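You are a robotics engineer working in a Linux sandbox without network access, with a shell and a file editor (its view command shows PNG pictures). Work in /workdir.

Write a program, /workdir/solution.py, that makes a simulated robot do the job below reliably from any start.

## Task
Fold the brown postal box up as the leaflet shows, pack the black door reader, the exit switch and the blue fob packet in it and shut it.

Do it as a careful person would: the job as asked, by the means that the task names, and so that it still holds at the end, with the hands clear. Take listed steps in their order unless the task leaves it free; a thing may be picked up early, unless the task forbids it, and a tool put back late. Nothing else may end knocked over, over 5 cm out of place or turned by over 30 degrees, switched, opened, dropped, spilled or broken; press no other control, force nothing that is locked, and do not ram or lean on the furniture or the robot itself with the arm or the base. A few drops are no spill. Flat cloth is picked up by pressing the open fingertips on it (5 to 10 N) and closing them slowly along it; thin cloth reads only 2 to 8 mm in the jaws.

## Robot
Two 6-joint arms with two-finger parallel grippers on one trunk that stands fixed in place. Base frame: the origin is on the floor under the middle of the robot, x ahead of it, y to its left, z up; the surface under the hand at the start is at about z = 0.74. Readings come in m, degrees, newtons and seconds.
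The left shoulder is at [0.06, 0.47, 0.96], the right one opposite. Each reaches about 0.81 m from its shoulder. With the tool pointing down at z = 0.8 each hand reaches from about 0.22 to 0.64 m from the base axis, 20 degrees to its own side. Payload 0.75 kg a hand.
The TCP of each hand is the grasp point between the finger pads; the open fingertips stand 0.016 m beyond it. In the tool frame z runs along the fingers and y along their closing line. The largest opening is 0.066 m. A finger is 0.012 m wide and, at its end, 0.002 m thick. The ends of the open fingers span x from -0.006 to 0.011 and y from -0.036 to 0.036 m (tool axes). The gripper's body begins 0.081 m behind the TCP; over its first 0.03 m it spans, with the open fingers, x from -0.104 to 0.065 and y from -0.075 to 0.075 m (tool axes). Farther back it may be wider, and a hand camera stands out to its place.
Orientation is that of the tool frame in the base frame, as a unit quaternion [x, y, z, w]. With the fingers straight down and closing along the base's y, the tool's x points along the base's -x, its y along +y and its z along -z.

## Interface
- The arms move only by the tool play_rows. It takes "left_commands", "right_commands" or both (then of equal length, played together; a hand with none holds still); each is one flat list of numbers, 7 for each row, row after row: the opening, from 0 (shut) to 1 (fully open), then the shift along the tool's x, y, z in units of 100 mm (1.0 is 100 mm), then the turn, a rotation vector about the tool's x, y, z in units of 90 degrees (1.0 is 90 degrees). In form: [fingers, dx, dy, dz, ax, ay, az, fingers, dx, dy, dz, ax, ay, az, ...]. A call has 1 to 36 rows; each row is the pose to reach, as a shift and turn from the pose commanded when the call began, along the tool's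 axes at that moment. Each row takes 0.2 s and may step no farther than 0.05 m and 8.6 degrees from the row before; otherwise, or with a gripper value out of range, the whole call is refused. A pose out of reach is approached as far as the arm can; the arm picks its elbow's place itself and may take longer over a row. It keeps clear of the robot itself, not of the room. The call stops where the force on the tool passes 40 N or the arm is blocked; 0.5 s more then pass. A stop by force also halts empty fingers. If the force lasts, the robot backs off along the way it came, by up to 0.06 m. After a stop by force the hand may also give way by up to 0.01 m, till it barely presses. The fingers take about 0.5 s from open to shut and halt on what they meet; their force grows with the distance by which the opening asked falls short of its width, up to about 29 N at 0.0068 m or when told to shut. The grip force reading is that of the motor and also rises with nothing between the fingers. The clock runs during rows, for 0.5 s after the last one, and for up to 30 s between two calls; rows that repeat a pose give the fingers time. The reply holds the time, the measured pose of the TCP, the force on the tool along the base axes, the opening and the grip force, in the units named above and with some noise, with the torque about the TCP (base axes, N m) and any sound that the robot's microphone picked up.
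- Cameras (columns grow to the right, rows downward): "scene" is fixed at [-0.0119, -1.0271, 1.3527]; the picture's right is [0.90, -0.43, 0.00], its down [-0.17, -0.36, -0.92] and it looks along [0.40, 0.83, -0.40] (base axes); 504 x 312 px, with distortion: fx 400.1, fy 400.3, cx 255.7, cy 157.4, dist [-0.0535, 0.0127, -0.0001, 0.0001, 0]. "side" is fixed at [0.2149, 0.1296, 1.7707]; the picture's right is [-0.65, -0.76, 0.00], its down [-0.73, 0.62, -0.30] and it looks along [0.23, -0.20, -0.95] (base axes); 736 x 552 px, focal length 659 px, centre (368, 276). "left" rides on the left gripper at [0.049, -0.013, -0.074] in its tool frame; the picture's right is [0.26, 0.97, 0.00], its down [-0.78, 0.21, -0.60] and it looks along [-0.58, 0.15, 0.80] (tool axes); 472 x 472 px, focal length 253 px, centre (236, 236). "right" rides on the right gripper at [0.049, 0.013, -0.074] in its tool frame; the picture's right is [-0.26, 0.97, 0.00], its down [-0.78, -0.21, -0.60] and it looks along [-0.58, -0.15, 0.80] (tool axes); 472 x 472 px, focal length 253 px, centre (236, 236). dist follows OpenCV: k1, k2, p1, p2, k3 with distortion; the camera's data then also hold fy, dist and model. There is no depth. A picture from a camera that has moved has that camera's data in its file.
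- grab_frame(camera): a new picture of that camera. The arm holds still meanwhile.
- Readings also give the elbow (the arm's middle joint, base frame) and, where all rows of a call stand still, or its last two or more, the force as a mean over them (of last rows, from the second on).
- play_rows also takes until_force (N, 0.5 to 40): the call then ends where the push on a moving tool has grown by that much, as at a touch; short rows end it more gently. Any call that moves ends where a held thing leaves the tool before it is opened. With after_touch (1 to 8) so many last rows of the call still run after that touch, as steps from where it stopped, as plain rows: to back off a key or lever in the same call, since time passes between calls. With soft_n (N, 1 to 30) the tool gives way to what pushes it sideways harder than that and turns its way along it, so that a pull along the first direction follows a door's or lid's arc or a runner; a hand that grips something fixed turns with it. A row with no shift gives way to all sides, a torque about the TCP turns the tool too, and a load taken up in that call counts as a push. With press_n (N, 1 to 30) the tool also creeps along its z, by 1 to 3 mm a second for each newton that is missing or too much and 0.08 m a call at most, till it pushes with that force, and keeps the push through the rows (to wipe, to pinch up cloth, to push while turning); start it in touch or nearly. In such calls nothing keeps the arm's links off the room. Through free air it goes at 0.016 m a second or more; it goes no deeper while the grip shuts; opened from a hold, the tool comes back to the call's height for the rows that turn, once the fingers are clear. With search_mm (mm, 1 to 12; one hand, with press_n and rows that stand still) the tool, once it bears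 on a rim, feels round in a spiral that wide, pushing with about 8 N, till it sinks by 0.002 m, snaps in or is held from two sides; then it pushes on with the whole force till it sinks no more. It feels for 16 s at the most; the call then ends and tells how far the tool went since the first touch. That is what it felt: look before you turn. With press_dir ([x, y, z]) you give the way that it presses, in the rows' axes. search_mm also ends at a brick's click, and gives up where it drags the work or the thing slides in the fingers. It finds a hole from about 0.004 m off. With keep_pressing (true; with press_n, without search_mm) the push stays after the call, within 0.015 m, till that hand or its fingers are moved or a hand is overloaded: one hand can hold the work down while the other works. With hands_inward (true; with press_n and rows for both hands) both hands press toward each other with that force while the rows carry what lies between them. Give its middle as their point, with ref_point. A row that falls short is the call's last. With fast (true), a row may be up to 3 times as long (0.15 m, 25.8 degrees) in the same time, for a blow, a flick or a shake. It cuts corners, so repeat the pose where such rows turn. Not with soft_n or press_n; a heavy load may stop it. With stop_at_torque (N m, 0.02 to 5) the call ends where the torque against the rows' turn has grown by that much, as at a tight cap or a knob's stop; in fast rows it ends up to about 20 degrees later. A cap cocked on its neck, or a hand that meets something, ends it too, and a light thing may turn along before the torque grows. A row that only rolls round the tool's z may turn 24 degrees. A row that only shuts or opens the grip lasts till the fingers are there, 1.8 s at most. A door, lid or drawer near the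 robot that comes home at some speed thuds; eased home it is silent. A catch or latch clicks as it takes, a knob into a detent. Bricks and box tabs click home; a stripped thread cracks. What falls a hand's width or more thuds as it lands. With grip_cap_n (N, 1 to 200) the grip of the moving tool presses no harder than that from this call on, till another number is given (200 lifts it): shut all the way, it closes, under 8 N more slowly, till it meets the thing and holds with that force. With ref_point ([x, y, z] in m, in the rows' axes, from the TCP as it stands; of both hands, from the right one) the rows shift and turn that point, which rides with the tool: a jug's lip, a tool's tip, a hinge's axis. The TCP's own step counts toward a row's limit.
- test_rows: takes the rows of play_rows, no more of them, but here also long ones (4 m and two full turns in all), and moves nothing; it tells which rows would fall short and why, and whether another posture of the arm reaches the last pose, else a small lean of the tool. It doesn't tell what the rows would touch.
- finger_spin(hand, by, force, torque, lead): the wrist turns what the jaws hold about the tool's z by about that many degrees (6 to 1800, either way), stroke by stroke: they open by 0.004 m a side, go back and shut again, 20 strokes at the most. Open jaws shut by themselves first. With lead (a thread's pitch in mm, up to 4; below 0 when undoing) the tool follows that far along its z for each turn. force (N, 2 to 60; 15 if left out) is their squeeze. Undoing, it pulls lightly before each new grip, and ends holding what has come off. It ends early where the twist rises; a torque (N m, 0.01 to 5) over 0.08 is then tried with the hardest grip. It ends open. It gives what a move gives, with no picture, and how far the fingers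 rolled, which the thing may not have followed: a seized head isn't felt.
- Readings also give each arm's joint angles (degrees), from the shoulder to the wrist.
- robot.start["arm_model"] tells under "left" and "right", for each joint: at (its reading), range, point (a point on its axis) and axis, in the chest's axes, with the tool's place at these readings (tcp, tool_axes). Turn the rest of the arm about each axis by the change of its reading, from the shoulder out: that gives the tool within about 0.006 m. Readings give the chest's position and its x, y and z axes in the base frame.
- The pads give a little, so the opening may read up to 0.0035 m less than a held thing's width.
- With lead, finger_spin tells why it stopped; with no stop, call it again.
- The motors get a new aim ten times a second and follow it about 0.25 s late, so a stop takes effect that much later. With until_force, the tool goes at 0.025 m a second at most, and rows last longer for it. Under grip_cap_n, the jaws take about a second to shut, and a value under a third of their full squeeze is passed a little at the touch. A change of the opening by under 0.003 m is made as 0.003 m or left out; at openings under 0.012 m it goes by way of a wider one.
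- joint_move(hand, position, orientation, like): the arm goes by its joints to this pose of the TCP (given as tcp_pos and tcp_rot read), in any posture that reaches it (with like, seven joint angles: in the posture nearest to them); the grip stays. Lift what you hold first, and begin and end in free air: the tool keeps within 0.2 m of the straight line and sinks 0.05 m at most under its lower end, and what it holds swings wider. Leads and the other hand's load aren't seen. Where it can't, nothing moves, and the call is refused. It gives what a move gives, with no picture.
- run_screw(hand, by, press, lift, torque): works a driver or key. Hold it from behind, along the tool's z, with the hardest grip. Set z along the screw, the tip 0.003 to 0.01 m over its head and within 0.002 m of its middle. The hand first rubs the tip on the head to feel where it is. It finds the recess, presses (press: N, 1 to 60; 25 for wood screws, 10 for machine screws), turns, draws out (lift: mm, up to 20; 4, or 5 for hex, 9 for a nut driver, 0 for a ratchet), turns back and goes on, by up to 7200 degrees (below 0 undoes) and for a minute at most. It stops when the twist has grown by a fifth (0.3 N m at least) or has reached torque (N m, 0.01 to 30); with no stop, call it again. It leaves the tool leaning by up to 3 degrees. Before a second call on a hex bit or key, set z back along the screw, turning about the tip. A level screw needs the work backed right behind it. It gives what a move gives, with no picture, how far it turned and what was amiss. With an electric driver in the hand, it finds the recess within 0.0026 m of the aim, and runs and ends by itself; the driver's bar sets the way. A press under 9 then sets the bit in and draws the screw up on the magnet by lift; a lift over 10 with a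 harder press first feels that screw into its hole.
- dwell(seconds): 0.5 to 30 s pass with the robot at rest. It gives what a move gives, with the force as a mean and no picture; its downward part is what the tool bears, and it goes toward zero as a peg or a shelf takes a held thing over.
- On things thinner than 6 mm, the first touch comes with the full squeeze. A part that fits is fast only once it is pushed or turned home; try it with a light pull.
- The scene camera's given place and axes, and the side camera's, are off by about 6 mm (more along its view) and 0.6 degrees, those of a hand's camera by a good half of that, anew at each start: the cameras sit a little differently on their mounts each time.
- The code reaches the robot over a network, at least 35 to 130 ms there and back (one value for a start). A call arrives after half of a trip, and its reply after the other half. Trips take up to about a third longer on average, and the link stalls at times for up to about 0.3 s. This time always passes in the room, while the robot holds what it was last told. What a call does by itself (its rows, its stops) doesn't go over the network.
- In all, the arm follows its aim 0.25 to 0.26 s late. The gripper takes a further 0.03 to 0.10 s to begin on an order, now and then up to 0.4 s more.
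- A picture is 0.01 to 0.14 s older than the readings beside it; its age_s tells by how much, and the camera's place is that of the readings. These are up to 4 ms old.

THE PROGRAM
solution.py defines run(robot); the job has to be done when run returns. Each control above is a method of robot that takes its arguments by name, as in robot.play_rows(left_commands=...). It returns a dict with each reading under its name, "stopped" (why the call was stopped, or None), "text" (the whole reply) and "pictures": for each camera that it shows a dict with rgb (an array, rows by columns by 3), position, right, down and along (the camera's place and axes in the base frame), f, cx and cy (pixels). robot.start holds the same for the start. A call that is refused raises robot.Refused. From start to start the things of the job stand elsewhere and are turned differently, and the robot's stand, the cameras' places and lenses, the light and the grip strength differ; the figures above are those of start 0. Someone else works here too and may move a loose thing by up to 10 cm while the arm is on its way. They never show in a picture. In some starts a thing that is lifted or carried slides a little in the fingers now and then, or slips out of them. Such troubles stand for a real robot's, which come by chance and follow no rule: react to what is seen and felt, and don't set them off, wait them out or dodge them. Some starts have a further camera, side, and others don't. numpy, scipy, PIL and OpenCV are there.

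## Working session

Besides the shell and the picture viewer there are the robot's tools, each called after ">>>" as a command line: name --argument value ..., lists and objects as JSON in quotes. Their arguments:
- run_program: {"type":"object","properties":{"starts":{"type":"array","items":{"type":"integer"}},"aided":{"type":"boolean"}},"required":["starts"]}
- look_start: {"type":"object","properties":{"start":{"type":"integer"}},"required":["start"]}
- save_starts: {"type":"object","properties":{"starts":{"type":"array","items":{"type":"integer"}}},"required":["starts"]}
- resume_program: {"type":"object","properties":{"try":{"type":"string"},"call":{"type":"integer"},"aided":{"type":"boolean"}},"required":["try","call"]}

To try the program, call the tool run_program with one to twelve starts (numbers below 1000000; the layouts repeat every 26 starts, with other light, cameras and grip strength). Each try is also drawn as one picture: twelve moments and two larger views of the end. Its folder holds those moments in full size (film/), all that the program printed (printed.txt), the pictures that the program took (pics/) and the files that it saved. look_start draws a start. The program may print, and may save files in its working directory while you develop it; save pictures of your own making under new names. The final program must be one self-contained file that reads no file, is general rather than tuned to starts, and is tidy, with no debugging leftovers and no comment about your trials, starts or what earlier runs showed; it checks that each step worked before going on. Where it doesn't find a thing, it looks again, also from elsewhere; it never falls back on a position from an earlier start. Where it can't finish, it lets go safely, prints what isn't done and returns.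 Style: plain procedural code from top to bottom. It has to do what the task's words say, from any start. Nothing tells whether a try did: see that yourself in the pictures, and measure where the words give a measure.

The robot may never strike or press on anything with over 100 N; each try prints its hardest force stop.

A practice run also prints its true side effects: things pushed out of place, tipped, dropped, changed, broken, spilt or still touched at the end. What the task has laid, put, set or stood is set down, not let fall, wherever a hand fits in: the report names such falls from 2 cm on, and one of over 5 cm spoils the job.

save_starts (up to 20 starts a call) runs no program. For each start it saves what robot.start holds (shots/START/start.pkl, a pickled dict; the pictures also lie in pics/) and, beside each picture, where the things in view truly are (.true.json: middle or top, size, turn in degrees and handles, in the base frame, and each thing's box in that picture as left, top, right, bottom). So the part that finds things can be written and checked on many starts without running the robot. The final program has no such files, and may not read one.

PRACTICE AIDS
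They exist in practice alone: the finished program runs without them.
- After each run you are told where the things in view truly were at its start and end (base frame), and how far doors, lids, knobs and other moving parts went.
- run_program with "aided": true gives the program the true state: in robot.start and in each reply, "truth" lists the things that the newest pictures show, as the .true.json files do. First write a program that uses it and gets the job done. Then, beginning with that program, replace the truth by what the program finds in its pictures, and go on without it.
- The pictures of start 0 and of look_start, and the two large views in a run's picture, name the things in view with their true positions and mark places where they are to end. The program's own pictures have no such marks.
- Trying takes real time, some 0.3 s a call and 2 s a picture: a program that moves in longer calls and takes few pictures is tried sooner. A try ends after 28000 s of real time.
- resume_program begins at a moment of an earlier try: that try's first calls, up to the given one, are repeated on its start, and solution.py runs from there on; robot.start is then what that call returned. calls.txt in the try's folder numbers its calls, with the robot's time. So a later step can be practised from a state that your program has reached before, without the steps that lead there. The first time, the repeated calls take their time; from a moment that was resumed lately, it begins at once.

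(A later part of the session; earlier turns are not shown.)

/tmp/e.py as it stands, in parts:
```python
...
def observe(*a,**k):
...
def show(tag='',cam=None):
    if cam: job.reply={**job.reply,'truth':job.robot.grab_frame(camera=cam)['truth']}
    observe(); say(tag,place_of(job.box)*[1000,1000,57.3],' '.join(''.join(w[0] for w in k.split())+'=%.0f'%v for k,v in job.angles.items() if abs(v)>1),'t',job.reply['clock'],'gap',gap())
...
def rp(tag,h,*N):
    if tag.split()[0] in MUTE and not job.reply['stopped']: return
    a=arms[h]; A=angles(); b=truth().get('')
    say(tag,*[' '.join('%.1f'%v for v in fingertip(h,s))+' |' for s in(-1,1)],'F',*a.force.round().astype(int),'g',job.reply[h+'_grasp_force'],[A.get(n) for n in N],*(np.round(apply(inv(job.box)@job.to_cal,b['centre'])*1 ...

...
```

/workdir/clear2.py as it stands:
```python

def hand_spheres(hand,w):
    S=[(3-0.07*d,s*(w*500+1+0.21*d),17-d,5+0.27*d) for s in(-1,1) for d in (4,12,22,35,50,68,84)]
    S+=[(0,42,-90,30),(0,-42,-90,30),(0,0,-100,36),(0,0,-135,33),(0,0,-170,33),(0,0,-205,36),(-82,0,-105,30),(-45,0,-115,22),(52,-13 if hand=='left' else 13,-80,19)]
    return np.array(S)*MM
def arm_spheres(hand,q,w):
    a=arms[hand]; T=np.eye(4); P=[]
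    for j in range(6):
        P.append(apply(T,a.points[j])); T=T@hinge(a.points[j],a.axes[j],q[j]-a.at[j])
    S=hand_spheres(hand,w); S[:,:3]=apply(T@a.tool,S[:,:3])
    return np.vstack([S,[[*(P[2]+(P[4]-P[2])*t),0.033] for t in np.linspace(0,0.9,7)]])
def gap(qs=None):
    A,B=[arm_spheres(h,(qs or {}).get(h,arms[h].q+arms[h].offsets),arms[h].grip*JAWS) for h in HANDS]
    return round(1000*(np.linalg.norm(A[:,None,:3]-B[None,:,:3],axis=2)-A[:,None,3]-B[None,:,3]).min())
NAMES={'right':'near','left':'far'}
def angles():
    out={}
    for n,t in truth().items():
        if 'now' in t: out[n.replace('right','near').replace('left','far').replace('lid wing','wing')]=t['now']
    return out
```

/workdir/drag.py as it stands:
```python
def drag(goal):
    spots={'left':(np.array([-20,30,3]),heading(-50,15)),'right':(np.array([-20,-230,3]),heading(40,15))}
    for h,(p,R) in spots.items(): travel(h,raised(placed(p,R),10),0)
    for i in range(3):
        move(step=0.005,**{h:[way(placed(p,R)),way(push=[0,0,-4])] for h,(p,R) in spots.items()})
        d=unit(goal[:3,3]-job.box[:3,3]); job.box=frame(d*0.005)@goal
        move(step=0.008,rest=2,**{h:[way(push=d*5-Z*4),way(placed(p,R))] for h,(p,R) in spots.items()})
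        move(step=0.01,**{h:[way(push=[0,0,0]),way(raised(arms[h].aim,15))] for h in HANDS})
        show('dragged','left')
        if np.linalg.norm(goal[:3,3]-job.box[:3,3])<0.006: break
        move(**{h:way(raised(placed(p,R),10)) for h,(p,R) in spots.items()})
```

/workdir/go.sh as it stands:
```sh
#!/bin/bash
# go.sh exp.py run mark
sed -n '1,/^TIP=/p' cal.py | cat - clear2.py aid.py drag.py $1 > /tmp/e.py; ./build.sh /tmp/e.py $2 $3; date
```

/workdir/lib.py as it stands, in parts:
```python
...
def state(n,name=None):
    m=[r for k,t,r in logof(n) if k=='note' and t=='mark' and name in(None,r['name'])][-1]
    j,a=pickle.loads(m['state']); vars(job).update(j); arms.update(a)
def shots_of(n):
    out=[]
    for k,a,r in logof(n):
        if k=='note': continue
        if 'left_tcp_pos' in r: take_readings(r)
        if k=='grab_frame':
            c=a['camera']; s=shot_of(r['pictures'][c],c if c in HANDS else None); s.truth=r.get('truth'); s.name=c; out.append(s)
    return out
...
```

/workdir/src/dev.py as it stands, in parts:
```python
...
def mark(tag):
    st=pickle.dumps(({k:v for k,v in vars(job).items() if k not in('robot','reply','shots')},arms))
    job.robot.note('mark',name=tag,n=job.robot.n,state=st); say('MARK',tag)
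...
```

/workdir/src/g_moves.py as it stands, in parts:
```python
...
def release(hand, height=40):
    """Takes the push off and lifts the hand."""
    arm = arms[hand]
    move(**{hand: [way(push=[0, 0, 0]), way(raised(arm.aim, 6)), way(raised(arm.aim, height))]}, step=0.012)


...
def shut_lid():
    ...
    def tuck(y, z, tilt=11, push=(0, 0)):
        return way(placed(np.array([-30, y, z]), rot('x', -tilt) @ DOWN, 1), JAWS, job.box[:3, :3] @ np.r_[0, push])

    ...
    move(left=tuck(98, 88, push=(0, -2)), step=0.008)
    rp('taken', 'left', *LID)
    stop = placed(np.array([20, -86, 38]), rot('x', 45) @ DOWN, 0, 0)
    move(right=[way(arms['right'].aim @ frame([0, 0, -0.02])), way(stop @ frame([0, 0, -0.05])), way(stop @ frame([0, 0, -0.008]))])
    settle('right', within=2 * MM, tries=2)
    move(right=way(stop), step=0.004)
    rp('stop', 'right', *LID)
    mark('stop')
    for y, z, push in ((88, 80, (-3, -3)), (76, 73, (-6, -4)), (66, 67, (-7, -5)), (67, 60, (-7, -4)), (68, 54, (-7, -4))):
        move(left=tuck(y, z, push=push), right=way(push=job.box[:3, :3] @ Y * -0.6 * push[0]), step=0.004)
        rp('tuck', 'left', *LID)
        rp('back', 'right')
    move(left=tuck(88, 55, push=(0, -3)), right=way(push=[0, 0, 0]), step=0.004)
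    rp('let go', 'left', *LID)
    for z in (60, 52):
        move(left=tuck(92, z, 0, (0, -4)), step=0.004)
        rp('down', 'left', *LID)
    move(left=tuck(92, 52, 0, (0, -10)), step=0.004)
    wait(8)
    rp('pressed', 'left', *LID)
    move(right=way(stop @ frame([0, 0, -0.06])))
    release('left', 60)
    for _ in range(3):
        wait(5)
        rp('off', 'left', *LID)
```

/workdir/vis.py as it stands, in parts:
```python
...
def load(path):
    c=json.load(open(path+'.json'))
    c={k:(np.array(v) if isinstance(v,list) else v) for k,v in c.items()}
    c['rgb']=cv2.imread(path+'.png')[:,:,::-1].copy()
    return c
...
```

>>> resume_program --try "045_start0" --call 265 --aided true

```text
start 0: the program ran to its end; ended at 771 s after 103 calls; force stops 0; side effects: kitbox flap is still touched; picture: runs/052_start0/film.png
truly, at the start (base frame, m): brown postal box middle [0.5, 0.2, 0.741], turned -180.0 degrees; black door reader middle [0.563, -0.262, 0.757], turned -89.0 degrees; brown postal box inside top [0.5, 0.198, 0.743], turned -180.0 degrees; exit switch middle [0.478, -0.264, 0.757], turned -89.0 degrees; blue fob packet middle [0.395, -0.266, 0.756], turned -89.0 degrees; brown postal box right back ear middle [0.385, 0.094, 0.741], turned to 0.0 degrees (shut 90.0, open 0.0); brown postal box right side middle [0.384, 0.2, 0.741], turned to 0.0 degrees (shut 90.0, open 0.0); brown postal box right lid wing middle [0.395, -0.01, 0.741], turned to 0.0 degrees (shut 90.0, open 0.0); brown postal box right front ear middle [0.384, 0.307, 0.741], turned to -0.0 degrees (shut 90.0, open 0.0); brown postal box back wall middle [0.5, 0.094, 0.741], turned to -0.0 degrees (shut 90.0, open 0.0); order board middle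 [0.473, -0.264, 0.744], turned -89.0 degrees; brown postal box lid middle [0.5, -0.007, 0.741], turned to 0.0 degrees (shut 90.0, open 0.0); brown postal box front wall middle [0.5, 0.305, 0.741], turned to -0.0 degrees (shut 90.0, open 0.0); brown postal box lid flap middle [0.5, -0.103, 0.741], turned to 0.0 degrees (shut 90.0, open 0.0); brown postal box wall top middle [0.5, 0.333, 0.741], turned to -0.0 degrees (shut 90.0, open 0.0); brown postal box inner wall middle [0.5, 0.36, 0.741], turned to 0.0 degrees (shut 90.0, open 0.0)
truly, at the end (base frame, m): brown postal box middle [0.38, 0.076, 0.741], turned -176.0 degrees; black door reader middle [0.563, -0.262, 0.757], turned -89.0 degrees; brown postal box inside top [0.381, 0.075, 0.743], turned -176.0 degrees; exit switch middle [0.478, -0.264, 0.757], turned -89.0 degrees; blue fob packet middle [0.395, -0.266, 0.756], turned -89.0 degrees; brown postal box lid flap middle [0.376, 0.131, 0.86], turned to 75.0 degrees (shut 90.0, open 0.0); brown postal box lid middle [0.382, 0.053, 0.831], turned to 63.9 degrees (shut 90.0, open 0.0); brown postal box right lid wing middle [0.295, 0.059, 0.818], turned to 90.9 degrees (shut 90.0, open 0.0); brown postal box wall top middle [0.375, 0.155, 0.79], turned to 90.0 degrees (shut 90.0, open 0.0); brown postal box back wall middle [0.387, -0.008, 0.765], turned to 82.7 degrees (shut 90.0, open 0.0); brown postal box inner wall middle [0.375, 0.151, 0.766], turned to 89.1 degrees (shut 90.0, open 0.0); brown postal box front wall middle [0.374, 0.158, 0.766], turned to 89.4 degrees (shut 90.0, open 0.0); brown postal box right side middle [0.289, 0.07, 0.766], turned to 89.3 degrees (shut 90.0, open 0.0); brown postal box left back ear middle [0.451, 0.003,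 0.766], turned to 89.1 degrees (shut 90.0, open 0.0); brown postal box left lid wing middle [0.467, 0.072, 0.818], turned to 94.3 degrees (shut 90.0, open 0.0); brown postal box right back ear middle [0.322, -0.007, 0.766], turned to 89.0 degrees (shut 90.0, open 0.0)
truly, parts that move: brown postal box right back ear turns from 90 (shut) to 0 (open) degrees: 0 at the start, 0 to 90 on the way, 89 at the end; brown postal box right side turns from 90 (shut) to 0 (open) degrees: 0 at the start, 0 to 90 on the way, 89.3 at the end; brown postal box right lid wing turns from 90 (shut) to 0 (open) degrees: 0 at the start, 0 to 162.2 on the way, 90.9 at the end; brown postal box right front ear turns from 90 (shut) to 0 (open) degrees: -0 at the start, -0 to 89.6 on the way, 89.6 at the end; brown postal box back wall turns from 90 (shut) to 0 (open) degrees: -0 at the start, -0 to 90.5 on the way, 82.7 at the end; brown postal box lid turns from 90 (shut) to 0 (open) degrees: 0 at the start, -0.7 to 90.5 on the way, 63.9 at the end; brown postal box front wall turns from 90 (shut) to 0 (open) degrees: -0 at the start, -0 to 90.5 on the way, 89.4 at the end; brown postal box lid flap turns from 90 (shut) to 0 (open) degrees: 0 at the start, 0 to 127.2 on the way, 75 at the end
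```

```bash
cd /workdir; cat $(ls -d runs/* | tail -1)/out.txt | tail -n +23
```

```text
[349] taken -33.4 32.4 97.5 | -33.3 97.2 85.2 | F 0 0 2 g 0.0 [90.5, 67.2, 90.9, 95.5, 74.5, None] 1 -1 1    
[352] stop 21.9 -87.2 38.6 | 21.9 -87.2 38.6 | F -1 -2 1 g 20.7 [90.5, 67.5, 90.9, 95.5, 74.5, 90.0] 1 -1 1    
[352] MARK stop
[353] tuck -37.6 20.2 88.0 | -37.1 85.1 75.9 | F -2 3 2 g 0.0 [90.5, 69.0, 90.9, 95.5, 74.9, 90.0] 0 1 1    
[353] back 19.6 -83.1 38.8 | 19.6 -83.1 38.8 | F -2 -3 1 g 21.2 [] 0 1 1    
[354] tuck -41.9 5.3 79.8 | -41.1 70.1 67.6 | F -2 4 1 g 0.0 [90.1, 71.4, 90.9, 95.5, 100.6, 89.7] -1 2 1    
[354] back 19.0 -81.5 39.0 | 19.0 -81.5 39.0 | F -1 -4 2 g 20.1 [] -1 2 1    
[355] tuck -43.3 -4.1 72.7 | -42.0 60.9 60.8 | F -2 6 2 g 0.0 [88.8, 75.6, 90.9, 95.5, 116.4, 89.5] -1 2 1    
[355] back 19.0 -81.5 38.8 | 19.0 -81.5 38.8 | F 0 -4 1 g 20.7 [] -1 2 1    
[356] tuck -43.2 -5.9 70.4 | -42.1 58.9 57.8 | F -2 4 6 g 0.5 [87.3, 78.4, 90.9, 95.5, 119.3, 89.4] -1 3 1    
[356] back 19.7 -81.9 38.6 | 19.7 -81.9 38.6 | F -1 -6 1 g 20.4 [] -1 3 1    
[357] tuck -42.3 -6.7 69.0 | -41.4 58.0 55.9 | F -3 7 11 g 0.0 [86.1, 80.7, 90.9, 95.4, 119.5, 89.3] -1 3 2    
[357] back 20.4 -82.5 38.5 | 20.4 -82.5 38.5 | F 0 -6 2 g 20.8 [] -1 3 2    
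[358] let go -33.5 21.7 65.7 | -33.6 86.4 52.9 | F 1 -3 2 g 0.2 [90.5, 79.1, 90.9, 95.3, 114.4, 90.0] 9 24 1    
[359] down -31.1 17.0 69.1 | -31.6 82.9 67.2 | F -3 2 15 g 0.3 [86.6, 84.4, 90.9, 95.1, 115.3, 89.3] 10 24 7    
[360] down -30.3 13.1 66.7 | -30.7 79.0 63.9 | F -1 2 21 g 0.8 [87.1, 90.4, 90.9, 94.5, 115.2, 89.4] 10 23 15    
[362] pressed -30.0 12.8 66.5 | -30.4 78.7 63.6 | F -3 2 26 g 1.1 [87.1, 90.4, 90.9, 94.3, 115.2, 89.4] 11 22 15    
[365] off -33.8 25.1 108.7 | -33.8 91.1 109.2 | F 0 0 -2 g 0.0 [82.9, 64.5, 90.9, 94.3, 75.0, 89.1] 9 25 1    
[366] off -33.7 24.9 110.3 | -33.6 90.9 110.7 | F 0 -1 -1 g 0.0 [82.8, 64.1, 90.9, 94.3, 75.0, 89.1] 9 25 1    
[367] off -33.3 24.2 111.2 | -33.2 90.2 111.5 | F 0 0 0 g 0.1 [82.7, 63.9, 90.9, 94.3, 75.0, 89.0] 9 25 1    
[368]  [381.6  77.6   4.2] ns=89 fs=90 nfe=90 ffe=90 nbe=89 fbe=89 fw=89 wt=90 iw=89 bw=83 l=64 lf=75 nw=91 fw=94 t 771.0 gap 132
[368] MARK shut
```

```bash
cd /workdir; python3 - <<'E'
s=open('src/g_moves.py').read()
s=s.replace("((88, 80, (-3, -3)), (76, 73, (-6, -4)), (66, 67, (-7, -5)), (67, 60, (-7, -4)), (68, 54, (-7, -4)))","((84, 78, (-2, -2)), (72, 70, (-3, -2)), (70, 63, (-3, -2)), (71, 57, (-3, -2)))")
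s=s.replace("        rp('back', 'right')\n","").replace("tuck(88, 55, push=(0, -3))","tuck(88, 57, push=(0, -1))")
s=s.replace("release('left', 60)","release('left', 110)")
open('src/g_moves.py','w').write(s)
E
cat > e33.py <<'E'
def main(robot):
    observe(); shut_lid(); show('','right'); mark('shut')
E
./go.sh e33.py runs/052_start0 near
```

```text
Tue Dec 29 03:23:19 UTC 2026resume call 339
```

>>> resume_program --try "052_start0" --call 339 --aided true

```text
start 0: the program ran to its end; ended at 771 s after 28 calls; force stops 0; side effects: none; picture: runs/053_start0/film.png
truly, at the start (base frame, m): brown postal box middle [0.5, 0.2, 0.741], turned -180.0 degrees; black door reader middle [0.563, -0.262, 0.757], turned -89.0 degrees; brown postal box inside top [0.5, 0.198, 0.743], turned -180.0 degrees; exit switch middle [0.478, -0.264, 0.757], turned -89.0 degrees; blue fob packet middle [0.395, -0.266, 0.756], turned -89.0 degrees; brown postal box right back ear middle [0.385, 0.094, 0.741], turned to 0.0 degrees (shut 90.0, open 0.0); brown postal box right side middle [0.384, 0.2, 0.741], turned to 0.0 degrees (shut 90.0, open 0.0); brown postal box right lid wing middle [0.395, -0.01, 0.741], turned to 0.0 degrees (shut 90.0, open 0.0); brown postal box right front ear middle [0.384, 0.307, 0.741], turned to -0.0 degrees (shut 90.0, open 0.0); brown postal box back wall middle [0.5, 0.094, 0.741], turned to -0.0 degrees (shut 90.0, open 0.0); order board middle [0.473, -0.264, 0.744], turned -89.0 degrees; brown postal box lid middle [0.5, -0.007, 0.741], turned to 0.0 degrees (shut 90.0, open 0.0); brown postal box front wall middle [0.5, 0.305, 0.741], turned to -0.0 degrees (shut 90.0, open 0.0); brown postal box lid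 flap middle [0.5, -0.103, 0.741], turned to 0.0 degrees (shut 90.0, open 0.0); brown postal box wall top middle [0.5, 0.333, 0.741], turned to -0.0 degrees (shut 90.0, open 0.0); brown postal box inner wall middle [0.5, 0.36, 0.741], turned to 0.0 degrees (shut 90.0, open 0.0)
truly, at the end (base frame, m): brown postal box middle [0.375, 0.068, 0.742], turned -180.0 degrees; black door reader middle [0.563, -0.262, 0.757], turned -89.0 degrees; brown postal box inside top [0.375, 0.067, 0.743], turned -180.0 degrees; exit switch middle [0.478, -0.264, 0.757], turned -89.0 degrees; blue fob packet middle [0.395, -0.266, 0.756], turned -89.0 degrees; brown postal box back wall middle [0.375, -0.014, 0.766], turned to 87.4 degrees (shut 90.0, open 0.0); brown postal box left back ear middle [0.44, -0.01, 0.766], turned to 89.4 degrees (shut 90.0, open 0.0); brown postal box wall top middle [0.374, 0.147, 0.79], turned to 90.1 degrees (shut 90.0, open 0.0); brown postal box lid middle [0.375, 0.061, 0.79], turned to 92.5 degrees (shut 90.0, open 0.0); brown postal box right back ear middle [0.31, -0.01, 0.766], turned to 89.4 degrees (shut 90.0, open 0.0); brown postal box lid flap middle [0.374, 0.139, 0.77], turned to 87.1 degrees (shut 90.0, open 0.0); brown postal box inner wall middle [0.374, 0.143, 0.766], turned to 89.0 degrees (shut 90.0, open 0.0); brown postal box front wall middle [0.374, 0.15, 0.766], turned to 89.4 degrees (shut 90.0, open 0.0); brown postal box right lid wing middle [0.288, 0.064, 0.771], turned to 90.9 degrees (shut 90.0, open 0.0); brown postal box right side middle [0.283, 0.068, 0.766], turned to 89.3 degrees (shut 90.0, open 0.0); brown postal box left lid wing middle [0.46, 0.065, 0.771], turned to 95.5 degrees (shut 90.0, open 0.0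)
truly, parts that move: brown postal box right back ear turns from 90 (shut) to 0 (open) degrees: 0 at the start, 0 to 90 on the way, 89.4 at the end; brown postal box right side turns from 90 (shut) to 0 (open) degrees: 0 at the start, 0 to 90 on the way, 89.3 at the end; brown postal box right lid wing turns from 90 (shut) to 0 (open) degrees: 0 at the start, 0 to 162.2 on the way, 90.9 at the end; brown postal box right front ear turns from 90 (shut) to 0 (open) degrees: -0 at the start, -0 to -0 on the way, -0 at the end; brown postal box back wall turns from 90 (shut) to 0 (open) degrees: -0 at the start, -0 to 90.5 on the way, 87.4 at the end; brown postal box lid turns from 90 (shut) to 0 (open) degrees: 0 at the start, -0.7 to 92.5 on the way, 92.5 at the end; brown postal box front wall turns from 90 (shut) to 0 (open) degrees: -0 at the start, -0 to 90.1 on the way, 89.4 at the end; brown postal box lid flap turns from 90 (shut) to 0 (open) degrees: 0 at the start, 0 to 127.2 on the way, 87.1 at the end
```

```bash
cd /workdir; cat $(ls -d runs/* | tail -1)/out.txt
```

```text
[346] over 35.6 -19.8 97.2 | 35.6 -19.8 97.2 | F 0 -1 3 g 20.4 [90.5, 52.6, 90.9, 95.5, 74.5, None] 1 -1 1    
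[348] above -35.6 35.8 144.8 | -35.2 100.7 132.8 | F -2 2 -1 g 0.0 [90.5, 53.2, 90.9, 95.5, 74.5, 90.0] 1 -1 1    
[349] taken -33.3 33.1 96.9 | -33.2 98.0 84.8 | F 0 0 3 g 0.1 [90.5, 67.5, 90.9, 95.5, 74.5, None] 1 -1 1    
[352] stop 21.7 -86.7 38.5 | 21.7 -86.7 38.5 | F -2 -2 1 g 20.4 [90.5, 67.8, 90.9, 95.5, 74.5, 90.0] 1 -1 1    
[352] MARK stop
[353] tuck -36.0 18.0 87.1 | -35.3 82.9 74.9 | F -2 2 1 g 0.1 [90.5, 69.3, 90.9, 95.5, 76.4, 90.0] 1 0 2    
[354] tuck -35.7 6.9 77.7 | -35.1 71.9 65.8 | F -2 4 2 g 0.2 [90.1, 72.8, 90.9, 95.5, 96.2, 89.7] 2 0 1    
[355] tuck -35.7 4.6 72.3 | -35.1 69.5 60.4 | F -2 4 3 g 0.0 [89.8, 76.1, 90.9, 95.5, 100.6, 89.6] 2 0 1    
[356] tuck -35.4 3.8 67.9 | -34.9 68.7 55.5 | F 0 2 2 g 0.2 [89.7, 78.8, 90.9, 95.5, 104.0, 89.6] 2 0 1    
[357] let go -33.0 22.3 65.7 | -32.7 87.2 53.6 | F 2 -4 0 g 0.0 [90.3, 80.2, 90.9, 95.5, 96.1, 89.8] 4 13 1    
[358] down -34.4 29.4 53.5 | -33.9 95.4 54.8 | F -2 3 1 g 0.0 [90.1, 88.1, 90.9, 95.5, 91.8, 89.7] 4 17 1    
[359] down -34.6 27.8 49.8 | -34.0 93.8 50.7 | F -1 0 14 g 0.1 [88.5, 92.1, 90.9, 95.5, 87.9, 89.5] 4 17 1    
[361] pressed -34.5 27.7 49.6 | -34.0 93.7 50.6 | F 0 0 18 g 0.1 [88.5, 92.2, 90.9, 95.5, 87.8, 89.5] 4 17 1    
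[364] off -34.5 26.0 157.7 | -34.1 92.0 158.6 | F 0 -1 -1 g 0.0 [87.4, 92.5, 90.9, 95.5, 87.1, 89.4] 4 17 2    
[365] off -34.3 25.5 159.3 | -34.0 91.5 160.0 | F 0 0 -2 g 0.1 [87.4, 92.5, 90.9, 95.5, 87.1, 89.4] 4 17 2    
[366] off -33.8 24.8 160.7 | -33.4 90.8 161.2 | F 1 0 -1 g 0.0 [87.4, 92.5, 90.9, 95.5, 87.1, 89.4] 4 17 2    
[367]  [376.1  69.6   0.3] ns=89 fs=90 nfe=90 ffe=90 nbe=89 fbe=89 fw=89 wt=90 iw=89 bw=87 l=92 lf=87 nw=91 fw=96 t 770.7 gap 139
[367] MARK shut
```

```bash
cd /workdir; python3 - <<'E'
import pickle
L=pickle.load(open('runs/053_start0/log.pkl','rb')); n=339
for k,a,r in L[1:]:
    if k=='note': continue
    n+=1
    if r.get('heard'): print(n,r['heard'])
E
```

```text
(no output)
```

View /workdir/runs/053_start0/film.png

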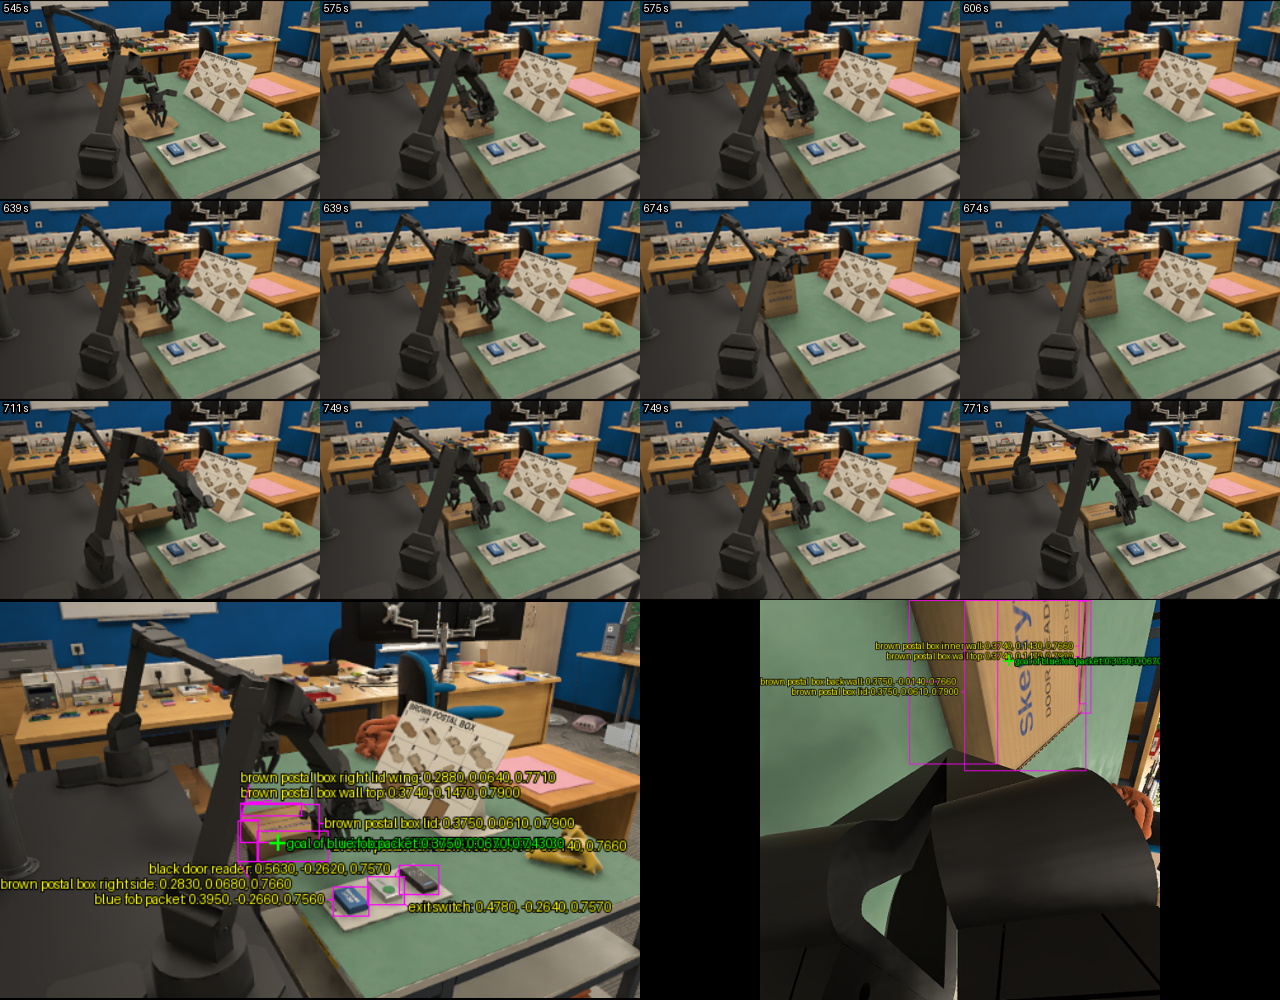

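```bash
cd /workdir; cat > /tmp/t4.py <<'E'
exec(open('lib.py').read())
ims=[]
for n,mk in((42,'front'),(52,'near')):
    state(n,mk); S=[s for s in shots_of(n) if s.hand]
    print(len(S))
    S=S[10:] if n==42 else S
    idx=np.linspace(0,len(S)-1,8 if n==42 else 4).round().astype(int)
    ims+=[cv2.resize(S[i].rgb[...,::-1].astype(np.uint8),(400,400),interpolation=cv2.INTER_AREA) for i in idx]
cv2.imwrite('pics/v1.png',np.vstack([np.hstack(ims[i:i+4]) for i in(0,4,8)]))
E
python3 /tmp/t4.py
```

```text
Traceback (most recent call last):
  File "/tmp/t4.py", line 4, in <module>
    state(n,mk); S=[s for s in shots_of(n) if s.hand]
    ~~~~~^^^^^^
  File "<string>", line 6, in state
IndexError: list index out of range
```

View /workdir/pics/v1.png

```text
The path /workdir/pics/v1.png does not exist. Please provide a valid path.
```

```bash
cd /workdir; sed -i 's/glob.glob(f.\/workdir\/runs\/{n:03d}\*.)\[0\]/sorted(glob.glob(f"\/workdir\/runs\/{n:03d}*" if isinstance(n,int) else f"\/workdir\/runs\/{n}"))[0]/' lib.py; grep -n logof lib.py | head -2; python3 /tmp/t4.py
```

```text
4:def logof(n): return pickle.load(open(sorted(glob.glob(f"/workdir/runs/{n:03d}*" if isinstance(n,int) else f"/workdir/runs/{n}"))[0]+'/log.pkl','rb'))
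6:    m=[r for k,t,r in logof(n) if k=='note' and t=='mark' and name in(None,r['name'])][-1]
27
9
```

View /workdir/pics/v1.png

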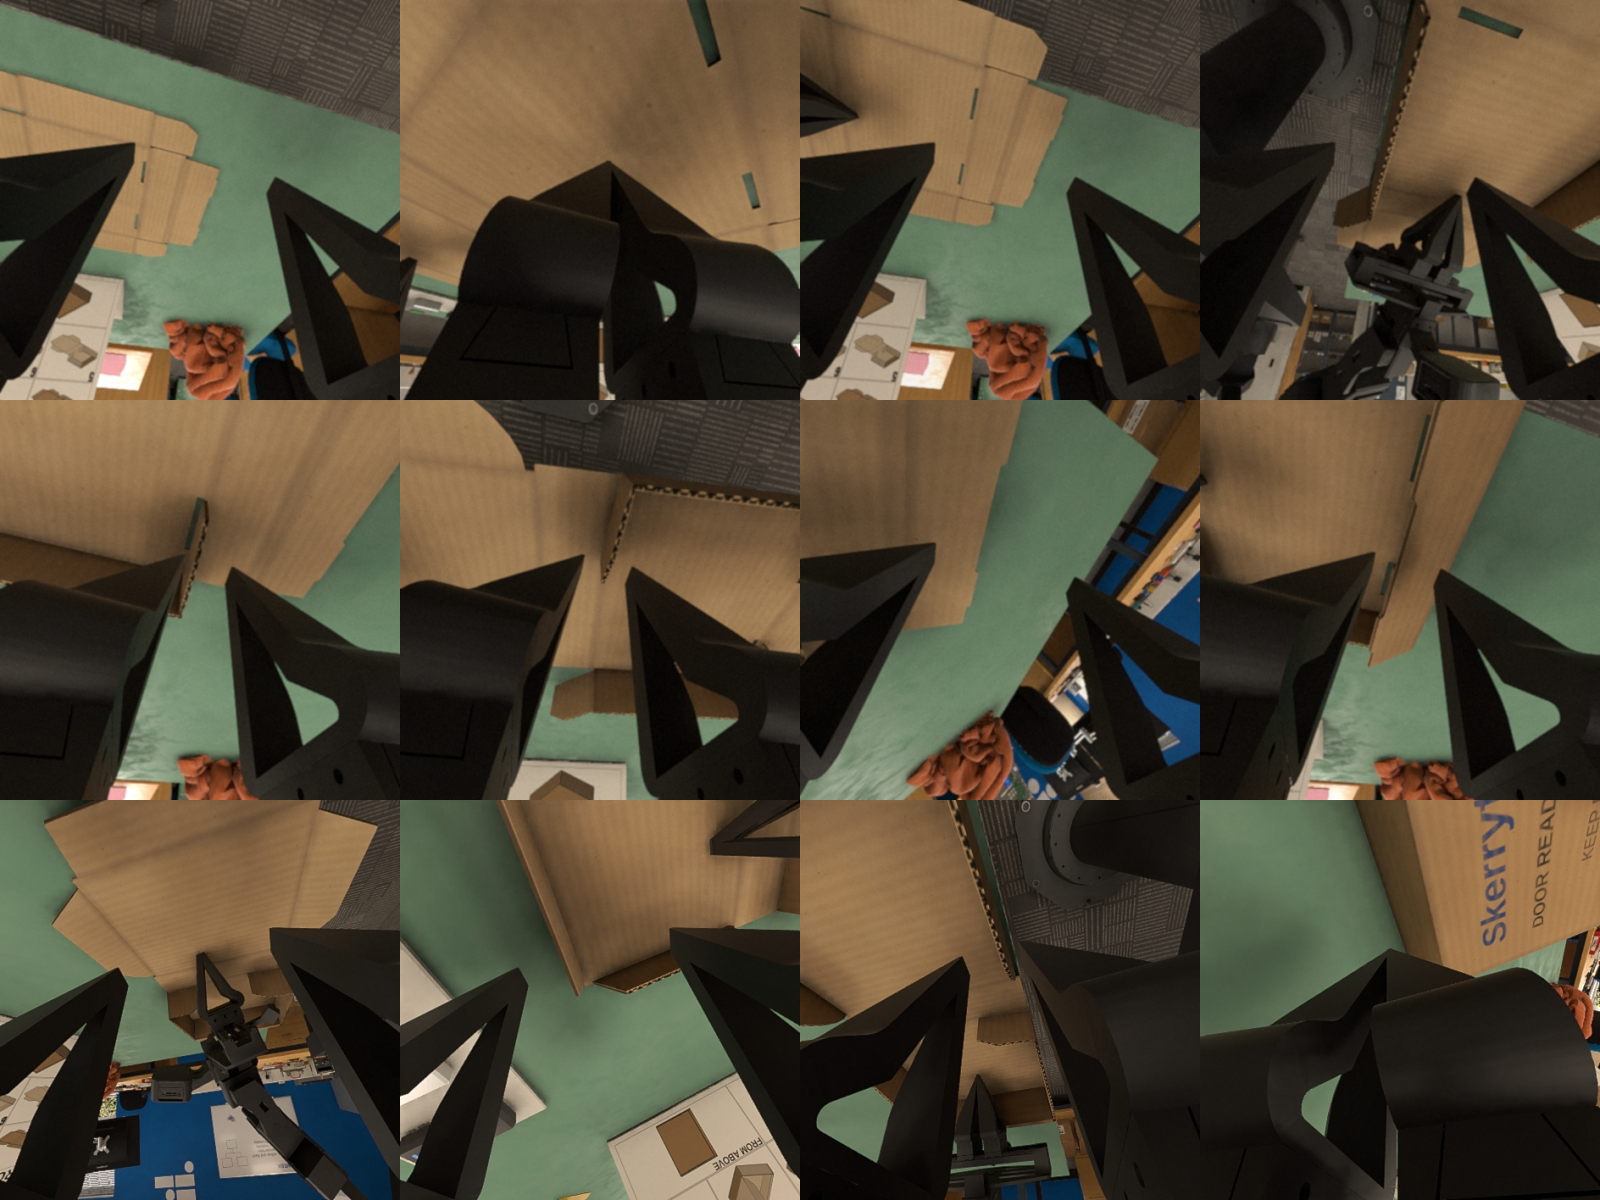

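```bash
cd /workdir; cat > /tmp/t5.py <<'E'
import cv2,numpy as np,json
ims=[]
for i in (0,2,10,12,15,17,21,22):
    im=cv2.imread(f'shots/{i}/pics/000_right.png'); T={t['name']:t for t in json.load(open(f'shots/{i}/pics/000_right.true.json'))['things']}
    b=T.get('exit switch',{'box':[200,100,240,140]})['box']; cx,cy=(b[0]+b[2])//2,(b[1]+b[3])//2
    ims.append(cv2.resize(cv2.getRectSubPix(im,(200,200),(float(cx),float(cy))),(400,400),interpolation=cv2.INTER_CUBIC))
cv2.imwrite('pics/v1.png',np.vstack([np.hstack(ims[i:i+4]) for i in(0,4)]))
E
python3 /tmp/t5.py
```

```text
(no output)
```

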